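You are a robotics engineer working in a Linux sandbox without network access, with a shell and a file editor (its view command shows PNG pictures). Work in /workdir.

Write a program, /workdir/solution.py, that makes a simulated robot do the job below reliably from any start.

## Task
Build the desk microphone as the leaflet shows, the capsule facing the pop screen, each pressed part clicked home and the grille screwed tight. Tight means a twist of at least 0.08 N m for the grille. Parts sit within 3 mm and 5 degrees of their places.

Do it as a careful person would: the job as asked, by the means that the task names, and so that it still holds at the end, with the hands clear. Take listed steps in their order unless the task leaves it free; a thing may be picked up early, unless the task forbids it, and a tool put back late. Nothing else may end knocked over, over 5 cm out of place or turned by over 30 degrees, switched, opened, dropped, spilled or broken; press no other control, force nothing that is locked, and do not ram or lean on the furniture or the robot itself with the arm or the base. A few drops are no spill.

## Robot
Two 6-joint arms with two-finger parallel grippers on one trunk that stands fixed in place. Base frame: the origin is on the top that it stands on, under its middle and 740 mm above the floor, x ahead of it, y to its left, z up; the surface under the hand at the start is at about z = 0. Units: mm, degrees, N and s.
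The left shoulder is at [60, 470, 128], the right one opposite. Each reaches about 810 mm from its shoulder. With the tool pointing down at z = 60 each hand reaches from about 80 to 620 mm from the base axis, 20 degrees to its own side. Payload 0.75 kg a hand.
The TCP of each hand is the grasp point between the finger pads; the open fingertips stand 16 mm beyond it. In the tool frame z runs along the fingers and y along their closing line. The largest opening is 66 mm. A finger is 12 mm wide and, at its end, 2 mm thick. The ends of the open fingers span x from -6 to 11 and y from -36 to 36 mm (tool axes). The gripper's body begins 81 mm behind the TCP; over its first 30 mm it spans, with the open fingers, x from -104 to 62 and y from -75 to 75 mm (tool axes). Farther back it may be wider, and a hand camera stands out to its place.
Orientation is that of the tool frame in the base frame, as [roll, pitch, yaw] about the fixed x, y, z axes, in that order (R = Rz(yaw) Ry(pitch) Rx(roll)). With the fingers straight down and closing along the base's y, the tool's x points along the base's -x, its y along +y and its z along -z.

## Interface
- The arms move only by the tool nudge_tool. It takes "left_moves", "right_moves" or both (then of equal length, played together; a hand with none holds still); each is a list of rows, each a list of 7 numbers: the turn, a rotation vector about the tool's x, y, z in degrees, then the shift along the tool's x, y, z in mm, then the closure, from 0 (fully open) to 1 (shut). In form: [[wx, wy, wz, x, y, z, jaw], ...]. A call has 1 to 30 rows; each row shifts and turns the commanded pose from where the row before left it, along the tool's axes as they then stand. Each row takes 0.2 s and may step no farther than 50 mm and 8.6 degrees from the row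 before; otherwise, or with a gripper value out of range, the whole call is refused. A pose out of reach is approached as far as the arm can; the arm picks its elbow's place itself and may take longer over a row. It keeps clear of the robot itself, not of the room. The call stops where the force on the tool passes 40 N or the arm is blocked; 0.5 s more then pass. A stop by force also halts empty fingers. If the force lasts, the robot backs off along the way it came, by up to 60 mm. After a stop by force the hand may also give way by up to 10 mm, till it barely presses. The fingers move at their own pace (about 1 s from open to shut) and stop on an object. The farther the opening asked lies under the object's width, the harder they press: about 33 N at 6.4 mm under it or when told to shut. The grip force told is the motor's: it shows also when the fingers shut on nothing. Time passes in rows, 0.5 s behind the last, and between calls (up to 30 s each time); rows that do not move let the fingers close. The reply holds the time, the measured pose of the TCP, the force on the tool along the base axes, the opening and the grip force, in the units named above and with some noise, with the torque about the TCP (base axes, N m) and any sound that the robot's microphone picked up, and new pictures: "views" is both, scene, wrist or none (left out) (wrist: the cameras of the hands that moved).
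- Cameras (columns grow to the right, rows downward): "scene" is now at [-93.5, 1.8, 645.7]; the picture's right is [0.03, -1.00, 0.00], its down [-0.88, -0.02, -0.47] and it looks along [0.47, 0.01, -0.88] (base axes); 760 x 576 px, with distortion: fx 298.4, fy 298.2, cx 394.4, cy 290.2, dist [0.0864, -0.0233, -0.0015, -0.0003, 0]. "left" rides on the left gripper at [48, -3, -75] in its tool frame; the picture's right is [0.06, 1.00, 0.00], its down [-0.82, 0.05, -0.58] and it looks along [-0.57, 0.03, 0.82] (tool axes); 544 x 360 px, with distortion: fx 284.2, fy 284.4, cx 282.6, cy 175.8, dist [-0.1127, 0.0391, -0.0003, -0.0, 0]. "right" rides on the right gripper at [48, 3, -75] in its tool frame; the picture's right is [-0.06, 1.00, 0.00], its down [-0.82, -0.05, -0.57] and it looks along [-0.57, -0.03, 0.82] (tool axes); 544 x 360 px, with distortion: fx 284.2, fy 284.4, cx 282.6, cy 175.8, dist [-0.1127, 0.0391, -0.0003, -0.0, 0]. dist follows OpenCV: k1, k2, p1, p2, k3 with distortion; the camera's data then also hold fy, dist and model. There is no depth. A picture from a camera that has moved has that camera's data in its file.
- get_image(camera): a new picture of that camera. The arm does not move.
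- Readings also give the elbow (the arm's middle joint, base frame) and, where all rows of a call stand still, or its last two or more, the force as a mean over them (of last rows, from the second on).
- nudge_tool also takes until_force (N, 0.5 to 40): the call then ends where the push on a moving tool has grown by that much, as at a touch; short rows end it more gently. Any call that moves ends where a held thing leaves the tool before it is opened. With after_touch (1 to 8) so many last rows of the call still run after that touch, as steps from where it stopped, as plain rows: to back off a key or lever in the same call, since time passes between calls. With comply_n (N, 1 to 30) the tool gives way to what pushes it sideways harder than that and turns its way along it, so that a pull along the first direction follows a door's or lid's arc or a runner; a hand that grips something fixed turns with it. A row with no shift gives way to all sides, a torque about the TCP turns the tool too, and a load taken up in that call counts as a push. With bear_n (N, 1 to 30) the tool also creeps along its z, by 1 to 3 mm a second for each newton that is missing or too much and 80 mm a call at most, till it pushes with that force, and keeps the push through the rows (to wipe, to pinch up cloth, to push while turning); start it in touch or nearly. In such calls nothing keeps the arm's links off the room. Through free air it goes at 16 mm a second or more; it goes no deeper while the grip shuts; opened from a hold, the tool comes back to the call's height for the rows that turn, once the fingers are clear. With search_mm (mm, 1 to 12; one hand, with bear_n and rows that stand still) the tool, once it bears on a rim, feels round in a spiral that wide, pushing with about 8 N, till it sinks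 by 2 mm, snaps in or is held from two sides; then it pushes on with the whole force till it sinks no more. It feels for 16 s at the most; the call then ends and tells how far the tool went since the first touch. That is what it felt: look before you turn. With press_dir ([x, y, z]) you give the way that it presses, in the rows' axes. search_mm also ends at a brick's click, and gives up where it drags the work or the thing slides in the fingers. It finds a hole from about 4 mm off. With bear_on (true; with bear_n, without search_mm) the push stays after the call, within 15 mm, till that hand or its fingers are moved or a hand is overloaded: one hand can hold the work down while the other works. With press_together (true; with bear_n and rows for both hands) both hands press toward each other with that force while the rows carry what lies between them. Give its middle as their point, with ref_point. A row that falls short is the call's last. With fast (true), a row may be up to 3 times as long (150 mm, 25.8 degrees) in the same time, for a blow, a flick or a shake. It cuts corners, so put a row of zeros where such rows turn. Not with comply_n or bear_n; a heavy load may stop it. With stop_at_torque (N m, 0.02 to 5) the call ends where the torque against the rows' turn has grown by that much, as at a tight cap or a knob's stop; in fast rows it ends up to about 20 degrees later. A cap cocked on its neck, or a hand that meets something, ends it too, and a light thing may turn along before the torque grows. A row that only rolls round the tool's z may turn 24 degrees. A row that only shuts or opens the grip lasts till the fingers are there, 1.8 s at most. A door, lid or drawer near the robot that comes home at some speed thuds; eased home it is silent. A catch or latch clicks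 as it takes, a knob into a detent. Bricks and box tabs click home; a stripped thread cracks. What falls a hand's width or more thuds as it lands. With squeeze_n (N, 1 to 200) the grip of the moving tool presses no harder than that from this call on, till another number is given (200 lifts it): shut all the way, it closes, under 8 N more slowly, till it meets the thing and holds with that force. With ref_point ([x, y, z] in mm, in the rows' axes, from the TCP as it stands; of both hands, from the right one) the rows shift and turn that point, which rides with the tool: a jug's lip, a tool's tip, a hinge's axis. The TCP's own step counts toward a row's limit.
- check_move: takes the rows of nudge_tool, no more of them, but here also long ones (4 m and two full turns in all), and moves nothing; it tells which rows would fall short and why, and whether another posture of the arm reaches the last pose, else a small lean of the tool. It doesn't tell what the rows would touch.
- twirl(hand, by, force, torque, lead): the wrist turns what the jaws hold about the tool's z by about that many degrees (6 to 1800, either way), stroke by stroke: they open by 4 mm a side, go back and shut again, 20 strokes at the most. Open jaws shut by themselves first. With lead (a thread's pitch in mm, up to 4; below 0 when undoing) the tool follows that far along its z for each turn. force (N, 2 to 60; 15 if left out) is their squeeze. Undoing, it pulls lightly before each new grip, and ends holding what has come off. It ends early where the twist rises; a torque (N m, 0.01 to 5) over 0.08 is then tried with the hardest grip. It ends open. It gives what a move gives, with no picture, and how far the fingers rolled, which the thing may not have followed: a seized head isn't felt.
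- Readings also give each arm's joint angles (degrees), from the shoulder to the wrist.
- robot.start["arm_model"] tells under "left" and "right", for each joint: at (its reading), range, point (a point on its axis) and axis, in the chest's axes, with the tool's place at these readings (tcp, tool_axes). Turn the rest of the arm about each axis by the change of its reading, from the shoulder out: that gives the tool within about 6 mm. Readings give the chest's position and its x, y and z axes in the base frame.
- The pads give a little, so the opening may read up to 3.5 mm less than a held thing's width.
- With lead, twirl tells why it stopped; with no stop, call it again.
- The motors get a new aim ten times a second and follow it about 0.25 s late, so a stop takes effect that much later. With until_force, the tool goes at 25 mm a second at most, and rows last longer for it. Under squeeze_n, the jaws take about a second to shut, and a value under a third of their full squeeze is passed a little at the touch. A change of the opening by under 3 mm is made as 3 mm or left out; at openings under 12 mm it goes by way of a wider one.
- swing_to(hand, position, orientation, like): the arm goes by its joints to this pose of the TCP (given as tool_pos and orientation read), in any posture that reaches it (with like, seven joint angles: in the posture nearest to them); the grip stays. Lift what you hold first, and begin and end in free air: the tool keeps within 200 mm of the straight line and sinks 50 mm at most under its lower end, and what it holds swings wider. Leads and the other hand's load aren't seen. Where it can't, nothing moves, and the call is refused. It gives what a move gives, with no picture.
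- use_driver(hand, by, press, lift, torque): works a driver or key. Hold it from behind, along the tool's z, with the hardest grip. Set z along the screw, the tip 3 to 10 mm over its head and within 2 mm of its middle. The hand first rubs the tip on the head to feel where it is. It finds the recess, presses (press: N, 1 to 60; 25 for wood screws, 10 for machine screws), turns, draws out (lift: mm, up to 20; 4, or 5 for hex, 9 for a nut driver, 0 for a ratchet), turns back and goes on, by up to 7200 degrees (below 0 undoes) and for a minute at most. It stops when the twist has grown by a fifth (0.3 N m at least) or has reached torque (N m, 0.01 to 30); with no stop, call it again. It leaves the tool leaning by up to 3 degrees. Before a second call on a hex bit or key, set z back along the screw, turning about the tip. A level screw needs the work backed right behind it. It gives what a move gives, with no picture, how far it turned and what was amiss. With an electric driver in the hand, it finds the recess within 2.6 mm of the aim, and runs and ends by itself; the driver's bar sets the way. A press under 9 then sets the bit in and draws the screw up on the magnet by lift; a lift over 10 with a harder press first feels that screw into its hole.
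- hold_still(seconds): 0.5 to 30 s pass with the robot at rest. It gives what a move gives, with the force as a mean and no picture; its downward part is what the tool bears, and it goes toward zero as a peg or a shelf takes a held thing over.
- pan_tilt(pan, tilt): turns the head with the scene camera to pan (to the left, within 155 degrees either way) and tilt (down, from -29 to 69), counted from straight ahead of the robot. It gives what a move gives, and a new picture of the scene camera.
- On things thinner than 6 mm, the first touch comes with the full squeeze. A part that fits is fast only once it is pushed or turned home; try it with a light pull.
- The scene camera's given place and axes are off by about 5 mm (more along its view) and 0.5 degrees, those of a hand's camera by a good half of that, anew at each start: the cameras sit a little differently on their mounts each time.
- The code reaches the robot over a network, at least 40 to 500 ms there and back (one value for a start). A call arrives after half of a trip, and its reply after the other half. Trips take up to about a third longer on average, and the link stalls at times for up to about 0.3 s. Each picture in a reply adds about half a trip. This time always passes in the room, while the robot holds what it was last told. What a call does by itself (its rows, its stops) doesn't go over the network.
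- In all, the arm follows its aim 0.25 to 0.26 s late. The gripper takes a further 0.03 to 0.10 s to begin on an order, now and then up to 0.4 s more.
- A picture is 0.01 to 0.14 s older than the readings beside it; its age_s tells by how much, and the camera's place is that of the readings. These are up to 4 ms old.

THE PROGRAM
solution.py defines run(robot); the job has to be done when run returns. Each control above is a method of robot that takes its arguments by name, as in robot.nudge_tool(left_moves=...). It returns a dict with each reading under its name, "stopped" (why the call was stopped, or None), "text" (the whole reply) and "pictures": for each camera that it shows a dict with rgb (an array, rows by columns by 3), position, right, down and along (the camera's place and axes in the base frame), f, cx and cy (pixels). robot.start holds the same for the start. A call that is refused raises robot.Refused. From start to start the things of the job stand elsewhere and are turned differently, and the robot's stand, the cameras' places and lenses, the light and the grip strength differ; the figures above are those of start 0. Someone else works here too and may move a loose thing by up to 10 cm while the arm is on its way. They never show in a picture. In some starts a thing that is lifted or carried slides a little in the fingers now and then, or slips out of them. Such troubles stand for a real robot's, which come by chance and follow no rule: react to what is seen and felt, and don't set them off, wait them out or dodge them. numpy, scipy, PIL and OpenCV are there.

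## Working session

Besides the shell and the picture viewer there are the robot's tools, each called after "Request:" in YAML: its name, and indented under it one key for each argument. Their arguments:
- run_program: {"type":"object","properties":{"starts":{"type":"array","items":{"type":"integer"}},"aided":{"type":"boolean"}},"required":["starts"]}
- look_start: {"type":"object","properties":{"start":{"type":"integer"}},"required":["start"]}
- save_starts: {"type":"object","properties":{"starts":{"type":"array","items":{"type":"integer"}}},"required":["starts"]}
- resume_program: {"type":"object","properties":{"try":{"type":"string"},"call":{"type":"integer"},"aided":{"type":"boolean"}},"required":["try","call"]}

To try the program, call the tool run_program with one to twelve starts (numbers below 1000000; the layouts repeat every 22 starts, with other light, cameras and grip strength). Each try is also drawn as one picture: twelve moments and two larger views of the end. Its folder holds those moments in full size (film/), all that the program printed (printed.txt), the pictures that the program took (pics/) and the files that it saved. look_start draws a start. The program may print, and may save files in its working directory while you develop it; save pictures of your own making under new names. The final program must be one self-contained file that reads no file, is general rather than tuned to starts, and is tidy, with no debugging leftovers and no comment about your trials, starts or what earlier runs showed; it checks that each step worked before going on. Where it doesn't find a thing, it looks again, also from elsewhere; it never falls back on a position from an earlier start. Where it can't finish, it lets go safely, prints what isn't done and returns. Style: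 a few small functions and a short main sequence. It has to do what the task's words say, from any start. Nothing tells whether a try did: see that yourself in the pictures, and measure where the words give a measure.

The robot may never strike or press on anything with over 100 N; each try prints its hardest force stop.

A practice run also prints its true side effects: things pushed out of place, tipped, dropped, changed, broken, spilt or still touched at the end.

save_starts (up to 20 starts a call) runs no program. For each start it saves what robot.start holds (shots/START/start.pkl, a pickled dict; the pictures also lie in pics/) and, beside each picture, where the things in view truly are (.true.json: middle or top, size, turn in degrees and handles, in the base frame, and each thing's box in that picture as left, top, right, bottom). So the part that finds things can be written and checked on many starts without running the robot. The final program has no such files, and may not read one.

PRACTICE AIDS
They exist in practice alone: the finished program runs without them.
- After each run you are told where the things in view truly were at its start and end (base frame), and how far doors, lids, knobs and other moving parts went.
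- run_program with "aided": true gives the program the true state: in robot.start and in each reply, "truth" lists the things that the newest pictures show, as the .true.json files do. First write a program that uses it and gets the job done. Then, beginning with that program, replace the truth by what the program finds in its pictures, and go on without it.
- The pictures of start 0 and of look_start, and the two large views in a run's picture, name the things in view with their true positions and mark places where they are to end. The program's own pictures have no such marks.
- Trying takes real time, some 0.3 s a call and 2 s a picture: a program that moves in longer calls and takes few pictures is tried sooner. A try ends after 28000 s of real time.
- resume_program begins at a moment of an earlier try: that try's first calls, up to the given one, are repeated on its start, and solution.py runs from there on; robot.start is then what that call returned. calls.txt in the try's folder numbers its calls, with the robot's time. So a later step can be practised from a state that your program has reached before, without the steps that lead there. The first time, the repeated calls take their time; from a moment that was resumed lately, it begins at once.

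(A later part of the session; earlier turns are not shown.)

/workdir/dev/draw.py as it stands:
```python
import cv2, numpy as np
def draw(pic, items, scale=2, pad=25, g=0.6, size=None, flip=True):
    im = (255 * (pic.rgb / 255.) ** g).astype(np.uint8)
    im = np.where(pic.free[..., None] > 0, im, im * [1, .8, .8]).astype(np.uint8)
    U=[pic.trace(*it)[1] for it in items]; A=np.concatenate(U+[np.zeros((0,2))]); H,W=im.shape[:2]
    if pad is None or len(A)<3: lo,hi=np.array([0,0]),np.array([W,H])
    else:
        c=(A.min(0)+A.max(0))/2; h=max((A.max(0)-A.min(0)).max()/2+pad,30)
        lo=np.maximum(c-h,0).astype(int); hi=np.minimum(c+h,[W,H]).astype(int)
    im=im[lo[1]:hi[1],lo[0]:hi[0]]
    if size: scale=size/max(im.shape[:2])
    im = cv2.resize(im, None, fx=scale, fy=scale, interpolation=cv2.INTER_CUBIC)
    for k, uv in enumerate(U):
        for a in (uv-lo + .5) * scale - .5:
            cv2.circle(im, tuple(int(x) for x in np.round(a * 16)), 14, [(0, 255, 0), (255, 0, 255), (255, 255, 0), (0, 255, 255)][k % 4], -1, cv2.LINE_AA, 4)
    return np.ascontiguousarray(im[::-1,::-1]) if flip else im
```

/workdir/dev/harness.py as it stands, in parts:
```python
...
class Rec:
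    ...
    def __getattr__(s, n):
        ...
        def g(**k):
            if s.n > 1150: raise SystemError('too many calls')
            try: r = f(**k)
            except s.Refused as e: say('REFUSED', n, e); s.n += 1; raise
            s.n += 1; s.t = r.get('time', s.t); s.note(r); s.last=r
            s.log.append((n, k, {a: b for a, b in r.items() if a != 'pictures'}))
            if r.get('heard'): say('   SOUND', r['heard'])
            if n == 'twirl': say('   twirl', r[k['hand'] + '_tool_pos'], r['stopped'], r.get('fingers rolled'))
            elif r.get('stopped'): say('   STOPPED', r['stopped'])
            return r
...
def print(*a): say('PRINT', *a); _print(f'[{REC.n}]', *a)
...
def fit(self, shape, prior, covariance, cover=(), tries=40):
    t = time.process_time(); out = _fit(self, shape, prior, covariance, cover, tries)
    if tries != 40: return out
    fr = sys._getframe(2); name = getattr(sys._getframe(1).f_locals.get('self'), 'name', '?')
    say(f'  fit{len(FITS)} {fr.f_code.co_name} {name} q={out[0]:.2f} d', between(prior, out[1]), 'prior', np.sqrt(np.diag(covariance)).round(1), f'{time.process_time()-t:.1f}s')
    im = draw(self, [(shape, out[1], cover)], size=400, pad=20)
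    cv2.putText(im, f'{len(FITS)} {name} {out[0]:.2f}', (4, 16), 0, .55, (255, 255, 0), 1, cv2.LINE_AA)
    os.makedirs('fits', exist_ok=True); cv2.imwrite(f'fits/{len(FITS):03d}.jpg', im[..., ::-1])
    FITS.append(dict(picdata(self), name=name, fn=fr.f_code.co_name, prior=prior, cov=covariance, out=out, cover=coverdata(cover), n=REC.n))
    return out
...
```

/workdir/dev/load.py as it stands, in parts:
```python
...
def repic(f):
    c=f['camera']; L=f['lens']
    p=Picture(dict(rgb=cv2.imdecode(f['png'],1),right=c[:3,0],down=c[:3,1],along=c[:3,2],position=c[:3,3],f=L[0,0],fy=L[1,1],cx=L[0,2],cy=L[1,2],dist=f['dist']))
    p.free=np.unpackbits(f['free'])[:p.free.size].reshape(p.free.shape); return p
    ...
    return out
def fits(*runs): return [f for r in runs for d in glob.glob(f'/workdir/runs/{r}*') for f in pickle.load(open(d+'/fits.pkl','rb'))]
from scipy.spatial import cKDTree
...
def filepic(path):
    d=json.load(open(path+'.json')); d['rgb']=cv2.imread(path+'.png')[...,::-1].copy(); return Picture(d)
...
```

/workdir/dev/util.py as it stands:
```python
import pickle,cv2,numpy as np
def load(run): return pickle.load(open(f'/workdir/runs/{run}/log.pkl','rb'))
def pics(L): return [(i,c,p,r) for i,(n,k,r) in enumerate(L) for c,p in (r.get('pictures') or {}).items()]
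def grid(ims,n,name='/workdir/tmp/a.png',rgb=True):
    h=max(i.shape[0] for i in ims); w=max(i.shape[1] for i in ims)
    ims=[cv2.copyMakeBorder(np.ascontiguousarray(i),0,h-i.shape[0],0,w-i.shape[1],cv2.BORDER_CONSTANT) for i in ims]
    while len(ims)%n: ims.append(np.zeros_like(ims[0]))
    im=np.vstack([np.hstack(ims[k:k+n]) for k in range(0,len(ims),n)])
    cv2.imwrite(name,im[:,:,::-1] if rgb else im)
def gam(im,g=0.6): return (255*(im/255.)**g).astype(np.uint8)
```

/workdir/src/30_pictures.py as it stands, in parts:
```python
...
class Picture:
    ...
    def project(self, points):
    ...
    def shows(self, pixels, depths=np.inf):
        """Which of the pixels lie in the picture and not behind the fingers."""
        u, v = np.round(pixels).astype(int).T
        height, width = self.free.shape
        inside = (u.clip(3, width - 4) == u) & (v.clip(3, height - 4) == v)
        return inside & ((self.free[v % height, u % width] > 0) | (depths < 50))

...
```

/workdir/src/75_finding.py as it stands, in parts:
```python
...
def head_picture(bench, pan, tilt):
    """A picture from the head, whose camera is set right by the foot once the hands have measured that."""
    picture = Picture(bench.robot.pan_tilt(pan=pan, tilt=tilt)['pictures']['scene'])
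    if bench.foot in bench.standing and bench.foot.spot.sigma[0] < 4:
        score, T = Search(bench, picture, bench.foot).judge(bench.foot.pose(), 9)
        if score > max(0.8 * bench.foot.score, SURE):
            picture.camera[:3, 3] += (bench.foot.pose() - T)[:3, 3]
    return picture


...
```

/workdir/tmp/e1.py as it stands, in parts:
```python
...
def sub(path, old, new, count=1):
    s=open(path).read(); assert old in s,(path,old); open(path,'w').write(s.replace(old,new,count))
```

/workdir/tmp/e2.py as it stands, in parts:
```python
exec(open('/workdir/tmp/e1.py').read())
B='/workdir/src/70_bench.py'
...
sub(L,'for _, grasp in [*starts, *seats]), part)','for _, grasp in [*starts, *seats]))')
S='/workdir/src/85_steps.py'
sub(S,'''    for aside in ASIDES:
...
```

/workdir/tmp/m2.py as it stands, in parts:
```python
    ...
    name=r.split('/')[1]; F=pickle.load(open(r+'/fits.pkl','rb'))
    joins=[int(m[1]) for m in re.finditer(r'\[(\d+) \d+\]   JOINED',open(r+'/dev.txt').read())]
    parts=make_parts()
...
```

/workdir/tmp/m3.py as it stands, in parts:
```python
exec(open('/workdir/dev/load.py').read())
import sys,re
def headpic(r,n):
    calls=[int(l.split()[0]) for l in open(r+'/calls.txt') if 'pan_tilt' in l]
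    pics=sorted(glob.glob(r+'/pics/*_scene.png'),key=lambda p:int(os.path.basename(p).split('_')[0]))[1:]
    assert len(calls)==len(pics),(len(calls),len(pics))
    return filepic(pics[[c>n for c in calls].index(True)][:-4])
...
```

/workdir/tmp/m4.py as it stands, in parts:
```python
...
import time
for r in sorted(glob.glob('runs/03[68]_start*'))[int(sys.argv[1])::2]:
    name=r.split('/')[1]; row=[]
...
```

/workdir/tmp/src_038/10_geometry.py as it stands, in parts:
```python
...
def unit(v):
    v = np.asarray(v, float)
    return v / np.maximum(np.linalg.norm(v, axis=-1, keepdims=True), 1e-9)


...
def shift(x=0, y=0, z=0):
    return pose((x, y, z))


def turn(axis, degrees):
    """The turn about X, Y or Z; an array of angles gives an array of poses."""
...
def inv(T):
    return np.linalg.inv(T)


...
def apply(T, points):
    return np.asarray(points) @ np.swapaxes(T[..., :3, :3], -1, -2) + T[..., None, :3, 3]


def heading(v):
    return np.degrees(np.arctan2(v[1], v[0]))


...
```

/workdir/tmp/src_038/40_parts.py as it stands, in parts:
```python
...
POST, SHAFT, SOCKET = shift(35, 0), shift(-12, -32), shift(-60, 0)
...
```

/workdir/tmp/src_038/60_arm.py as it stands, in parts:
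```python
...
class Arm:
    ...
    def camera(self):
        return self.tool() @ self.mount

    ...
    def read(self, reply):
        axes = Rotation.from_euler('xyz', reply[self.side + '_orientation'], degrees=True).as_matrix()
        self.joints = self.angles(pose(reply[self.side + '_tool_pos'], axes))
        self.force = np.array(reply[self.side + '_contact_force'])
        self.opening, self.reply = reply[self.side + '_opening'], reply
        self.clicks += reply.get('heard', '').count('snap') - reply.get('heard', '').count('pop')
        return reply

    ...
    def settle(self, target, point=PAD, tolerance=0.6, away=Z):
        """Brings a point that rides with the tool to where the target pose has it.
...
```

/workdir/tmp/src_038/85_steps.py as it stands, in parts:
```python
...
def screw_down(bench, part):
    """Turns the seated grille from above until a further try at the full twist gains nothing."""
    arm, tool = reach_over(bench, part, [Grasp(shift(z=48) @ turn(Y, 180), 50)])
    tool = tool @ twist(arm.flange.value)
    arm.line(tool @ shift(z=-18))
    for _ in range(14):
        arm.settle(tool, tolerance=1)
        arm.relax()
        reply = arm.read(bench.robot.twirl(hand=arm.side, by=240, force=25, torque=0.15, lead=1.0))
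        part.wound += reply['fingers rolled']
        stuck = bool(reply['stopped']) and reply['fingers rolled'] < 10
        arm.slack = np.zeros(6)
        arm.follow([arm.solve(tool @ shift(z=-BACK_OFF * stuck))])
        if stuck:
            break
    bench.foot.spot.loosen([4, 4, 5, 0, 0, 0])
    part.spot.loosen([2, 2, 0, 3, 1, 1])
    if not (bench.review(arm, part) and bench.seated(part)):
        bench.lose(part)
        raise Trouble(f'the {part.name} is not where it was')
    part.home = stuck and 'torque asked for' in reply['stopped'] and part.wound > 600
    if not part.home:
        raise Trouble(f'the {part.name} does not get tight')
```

View /workdir/tmp/a.png

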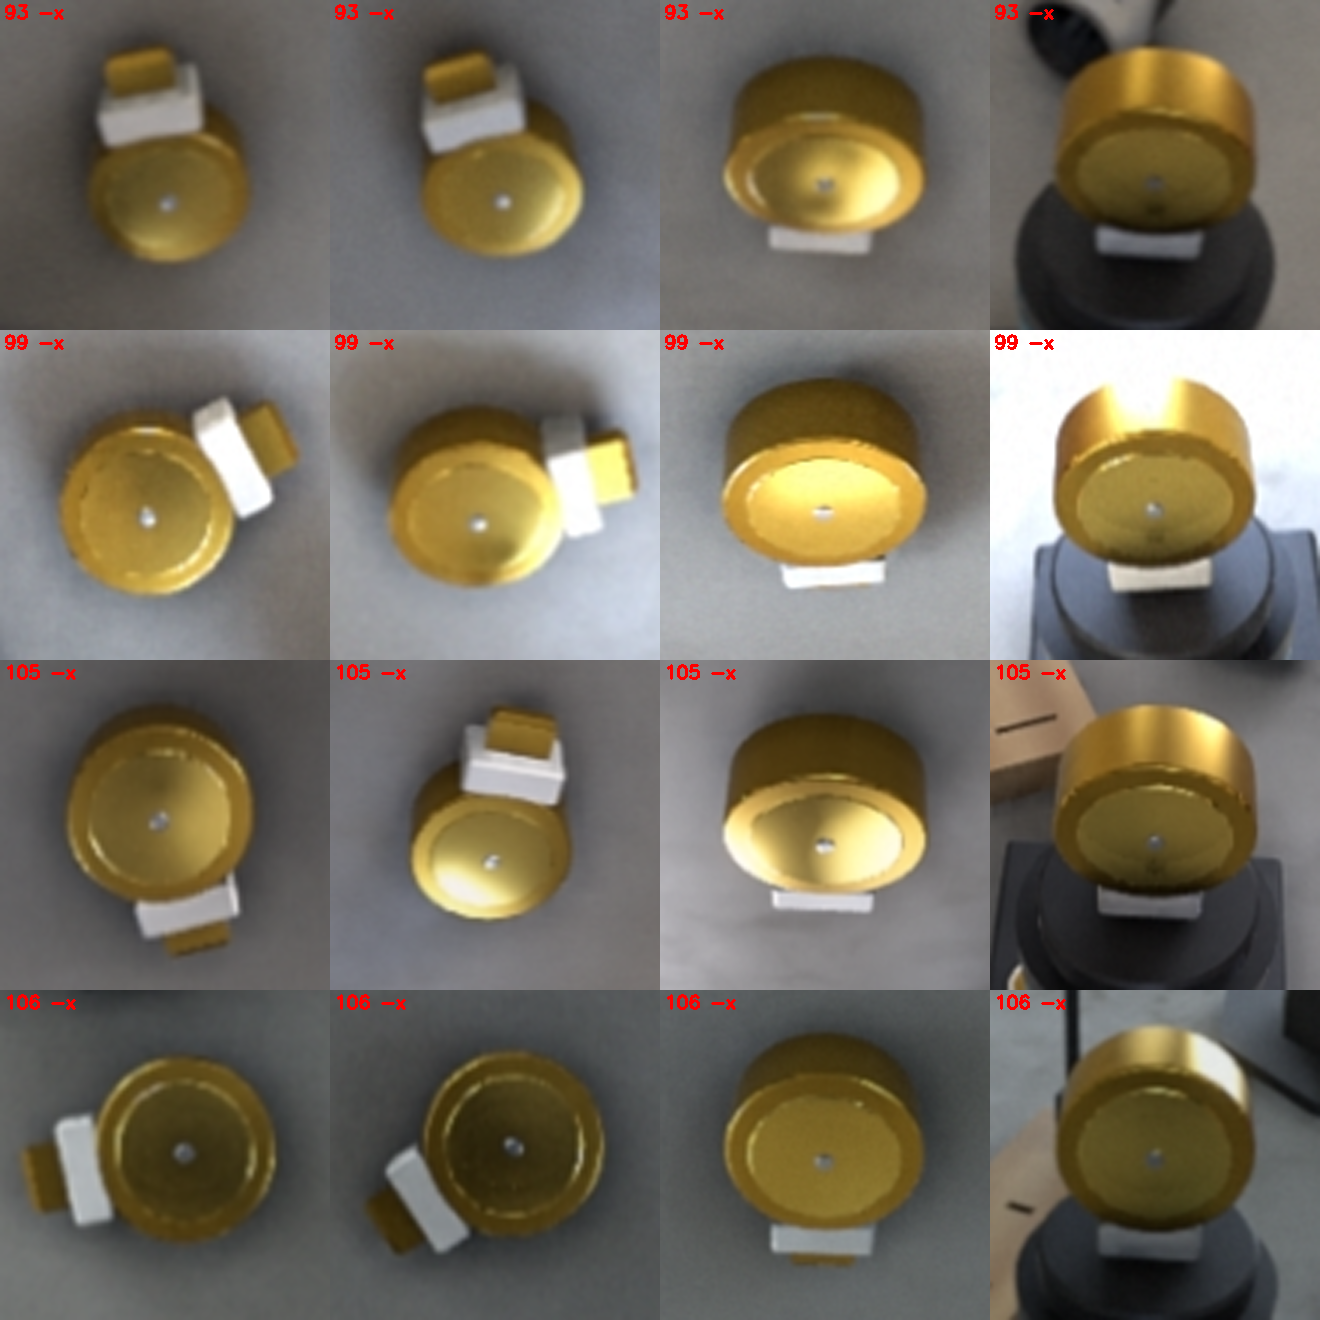

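```bash
cd /workdir; python3 - <<'EOF'
exec(open('/workdir/dev/load.py').read())
import re
ims=[]
for r in sorted(glob.glob('runs/03[68]_start*')):
    txt=open(r+'/dev.txt').read()
    m=re.search(r"\[(\d+) \d+\]   JOINED capsule \{'centre': (\[.*?\]).*'yaw': (\S+)\}",txt)
    if not m: continue
    n,c,yaw=int(m[1]),np.array(eval(m[2])),float(m[3])
    F=pickle.load(open(r+'/fits.pkl','rb'))
    fs=[f for f in F if f['name']=='foot' and f['n']>n][:1]
    for f in fs:
        p=repic(f); T=f['out'][1]@POST@shift(z=180); u,v=p.project(T[None,:3,3])[0]; s=int(32*284/np.linalg.norm(T[:3,3]))
        eye=p.camera[:3,3]-c; a=(heading(eye)-yaw+180)%360-180
        im=cv2.getRectSubPix(p.rgb,(2*s,2*s),(float(u),float(v))); im=cv2.resize(im,(260,260),interpolation=cv2.INTER_CUBIC)
        cv2.putText(im,r[14:]+f' {a:.0f}',(4,18),0,.6,(255,0,0),2); ims.append(im)
grid(ims,6)
EOF
```

```text
(no output)
```

View /workdir/tmp/a.png

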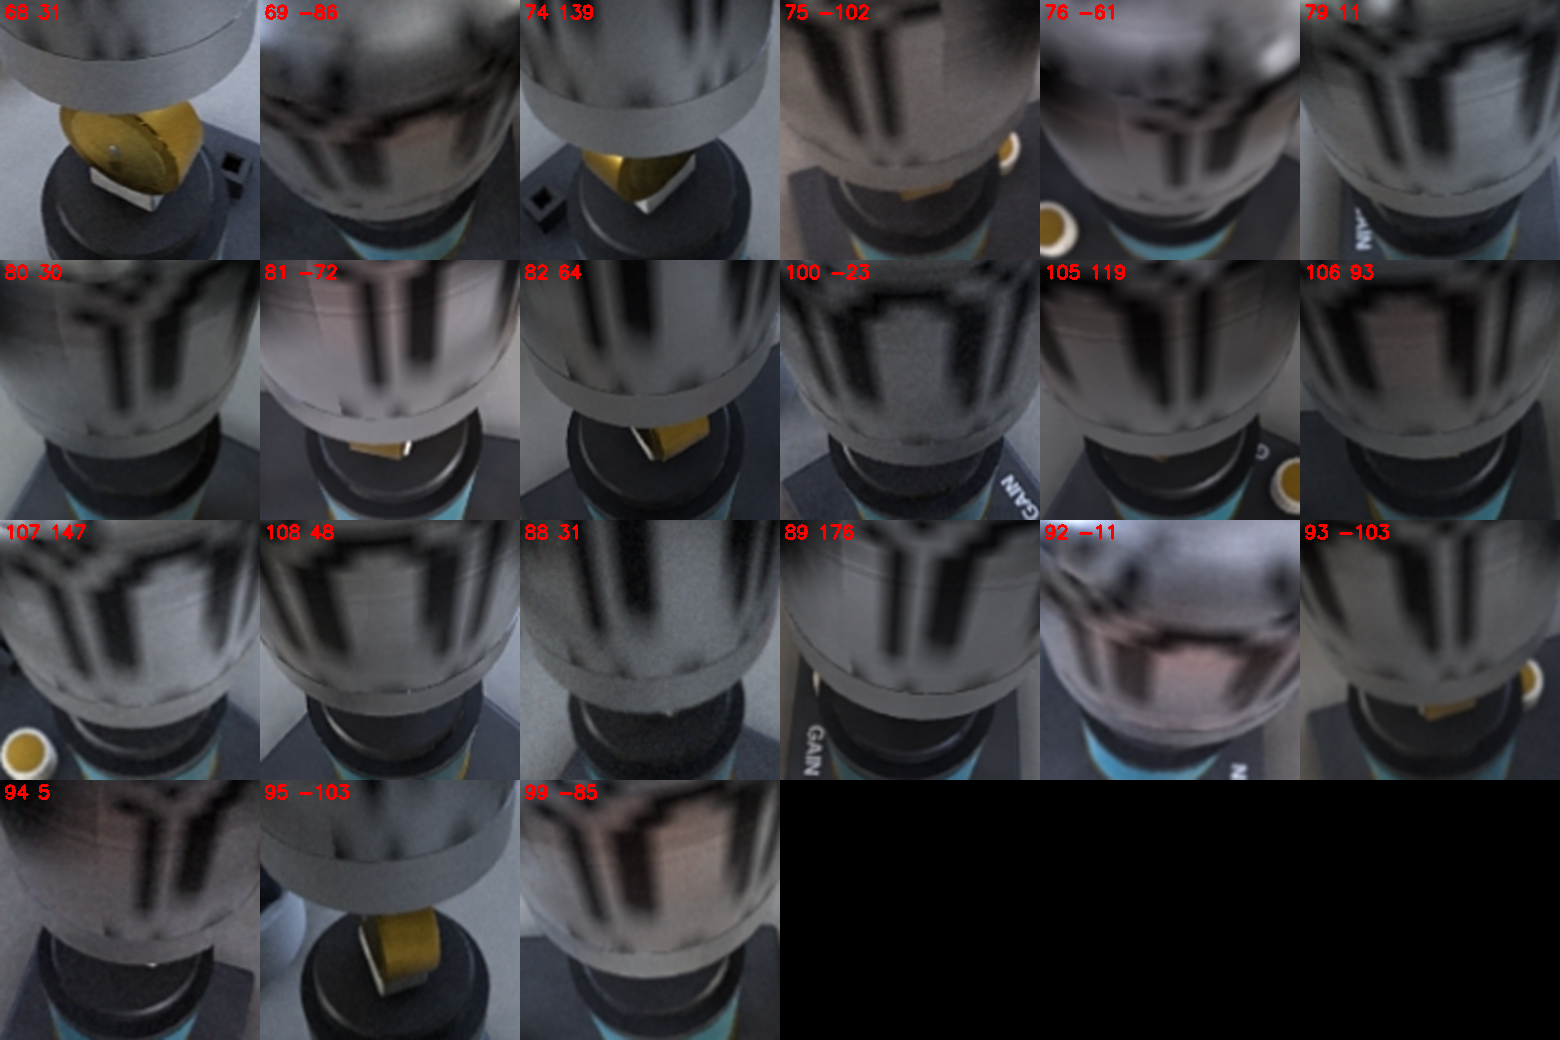

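```bash
cd /workdir; python3 - <<'EOF'
exec(open('/workdir/dev/load.py').read())
import re
ims=[]
for r in sorted(glob.glob('runs/03[68]_start*')):
    txt=open(r+'/dev.txt').read()
    m=re.search(r"\[(\d+) \d+\]   JOINED capsule \{'centre': (\[.*?\]).*'yaw': (\S+)\}",txt)
    if not m: continue
    n,c,yaw=int(m[1]),np.array(eval(m[2])),float(m[3])
    F=pickle.load(open(r+'/fits.pkl','rb'))
    fs=[f for f in F if f['name']=='capsule' and f['fn']=='look'][-1:]
    for f in fs:
        p=repic(f); T=f['out'][1]@shift(z=25); u,v=p.project(T[None,:3,3])[0]; s=int(28*284/np.linalg.norm(T[:3,3]))
        eye=p.camera[:3,3]-c; a=(heading(eye)-yaw+180)%360-180
        im=cv2.getRectSubPix(p.rgb,(2*s,2*s),(float(u),float(v))); im=cv2.resize(im,(260,260),interpolation=cv2.INTER_CUBIC)
        cv2.putText(im,r[14:]+f' {a:.0f}',(4,18),0,.6,(255,0,0),2); ims.append((abs(a),im))
grid([i for _,i in sorted(ims,key=lambda t:t[0])],6)
EOF
```

```text
(no output)
```

View /workdir/tmp/a.png

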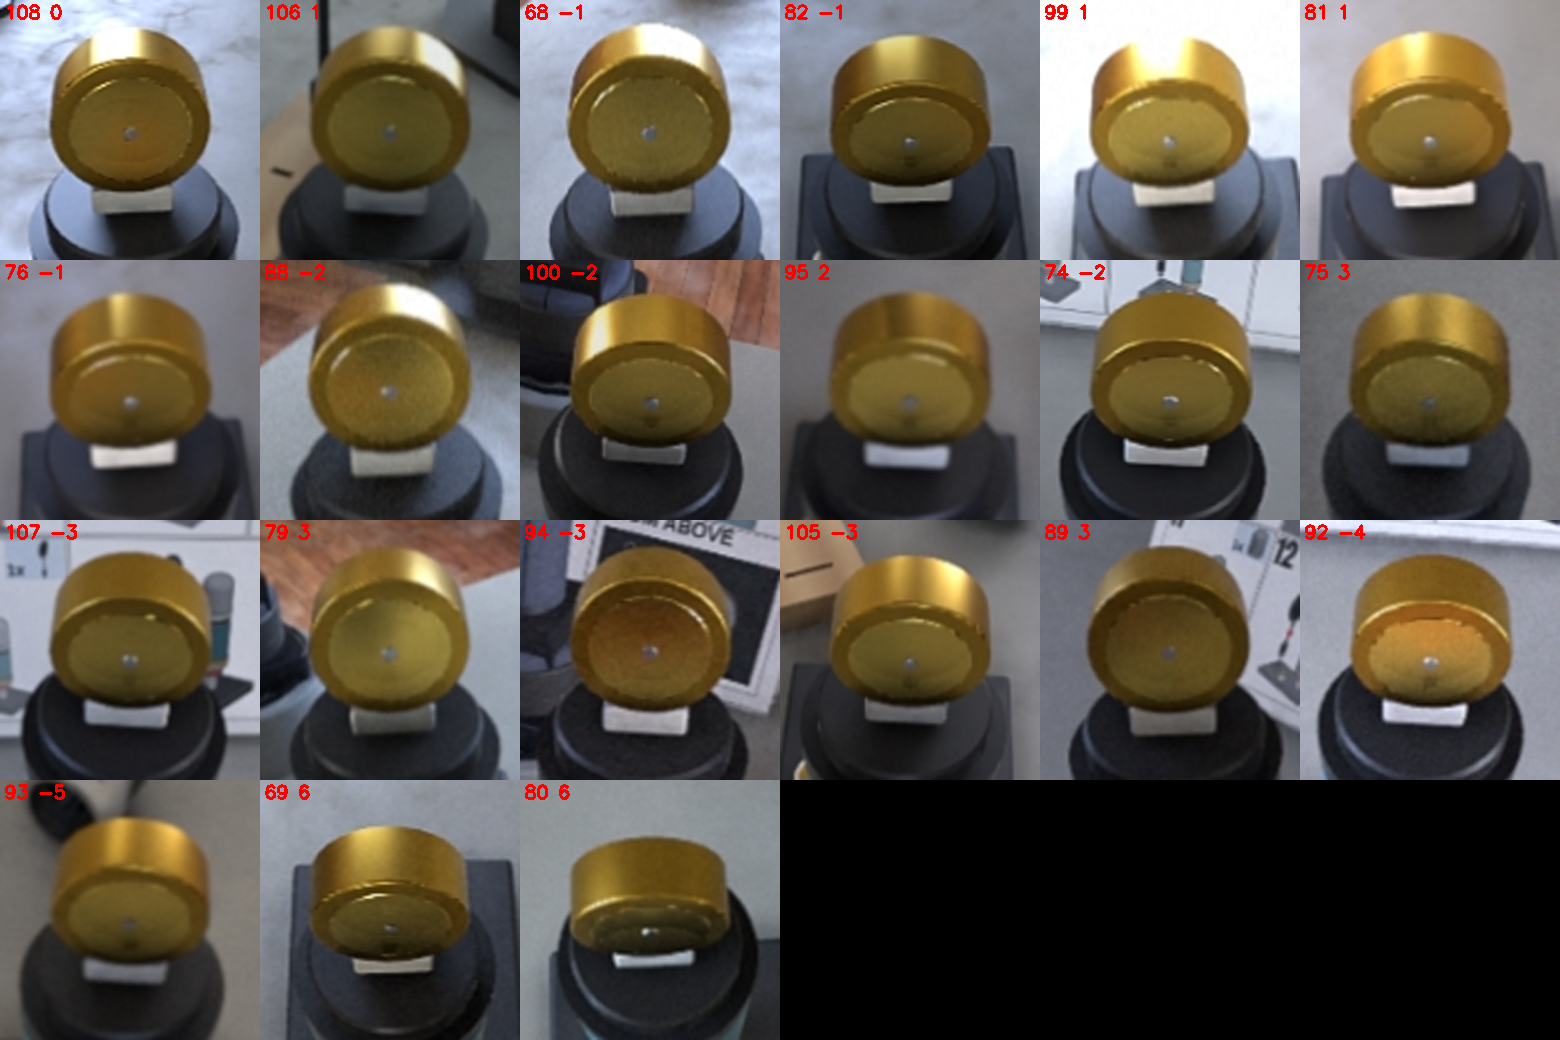

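```bash
cd /workdir; python3 - <<'EOF'
exec(open('/workdir/dev/load.py').read())
import re
ims=[]
for r in sorted(glob.glob('runs/03[2468]_start*')):
    if not os.path.exists(r+'/ck9.pkl'): continue
    txt=open(r+'/dev.txt').read()
    m=re.search(r"\[(\d+) \d+\]   JOINED capsule \{'centre': (\[.*?\]).*'yaw': (\S+)\}",txt)
    if not m: continue
    n,c,yaw=int(m[1]),np.array(eval(m[2])),float(m[3])
    F=pickle.load(open(r+'/fits.pkl','rb'))
    m2=re.search(r"\[(\d+) \d+\]  FIT_ON grille",txt); n2=int(m2[1]) if m2 else 9999
    cands=[repic(f) for f in F if n<f['n']<n2+6 and f['fn']=='look']
    calls=[int(l.split()[0]) for l in open(r+'/calls.txt') if 'pan_tilt' in l]
    pics=sorted(glob.glob(r+'/pics/*_scene.png'),key=lambda p:int(os.path.basename(p).split('_')[0]))[1:]
    cands+=[filepic(p[:-4]) for cc,p in zip(calls,pics) if n<cc<n2]
    for p in cands:
        s0=apply(inv(p.camera),[c+[0,0,4]]); uv=p.project(s0)
        eye=p.camera[:3,3]-c; a=(heading(eye)-yaw+180)%360-180
        face=-unit(eye)@turn(Z,yaw)[:3,0]
        if s0[0,2]<40 or not p.shows(uv)[0] or face<0.25: continue
        s=int(40*290/np.linalg.norm(s0))
        im=cv2.getRectSubPix(p.rgb,(2*s,2*s),(float(uv[0,0]),float(uv[0,1]))); im=cv2.resize(im,(260,260),interpolation=cv2.INTER_CUBIC)
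        cv2.putText(im,r[5:]+f' {a:.0f}',(4,18),0,.5,(255,0,0),2); ims.append((-face*s,im))
print(len(ims))
grid([i for _,i in sorted(ims,key=lambda t:t[0])][:18],6)
EOF
```

```text
9
```

View /workdir/tmp/a.png

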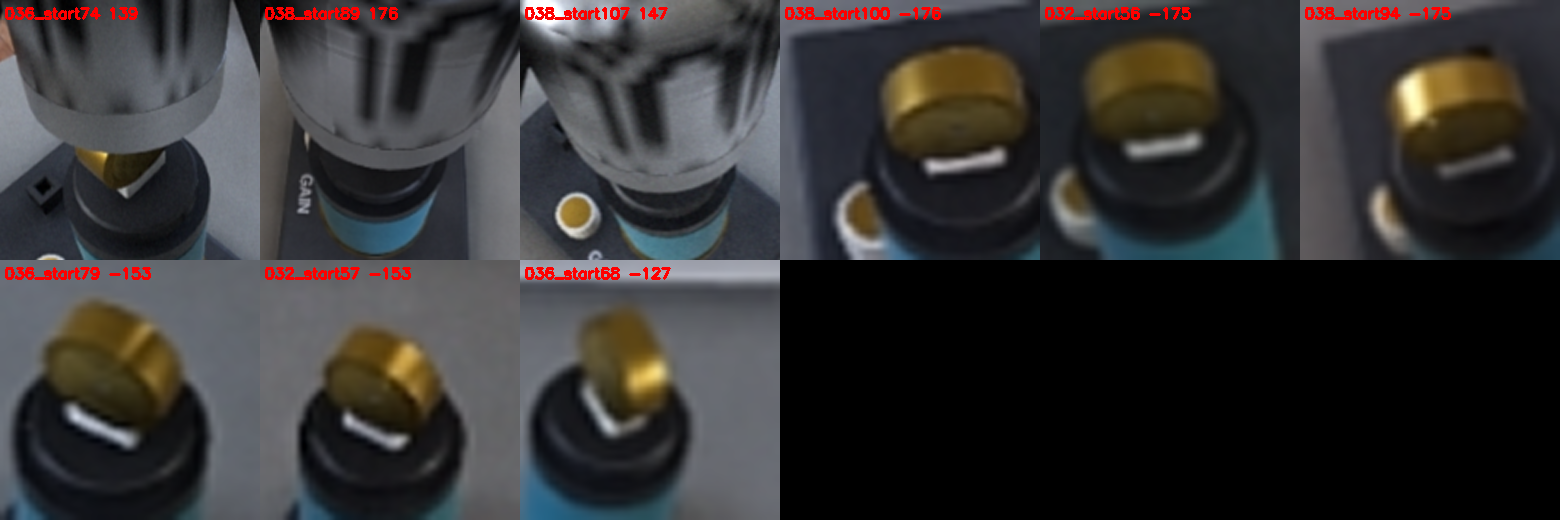

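```bash
cd /workdir; python3 - <<'EOF'
exec(open('/workdir/tmp/e1.py').read())
p='/workdir/src/85_steps.py'
sub(p,'''    """Turns the seated grille from above until a further try at the full twist gains nothing."""
''','''    """Turns the seated grille from above until a further try at the full twist gains nothing.

    The hand sags while it turns, so it is set anew for every quarter turn.
    """
''')
sub(p,"for _ in range(14):\n        arm.settle(tool, tolerance=1)","for _ in range(30):\n        arm.settle(tool, tolerance=1)")
sub(p,"by=240","by=90")
sub('/workdir/dev/harness.py',"if s.n > 1150","if s.n > 1300")
sub('/workdir/dev/harness.py',"fr = sys._getframe(2); name","fr = sys._getframe(2); fr = sys._getframe(3) if fr.f_code.co_name == 'fit' else fr; name")
EOF
dev/build.sh dev/t5.py
```

```text
1957 solution.py
```

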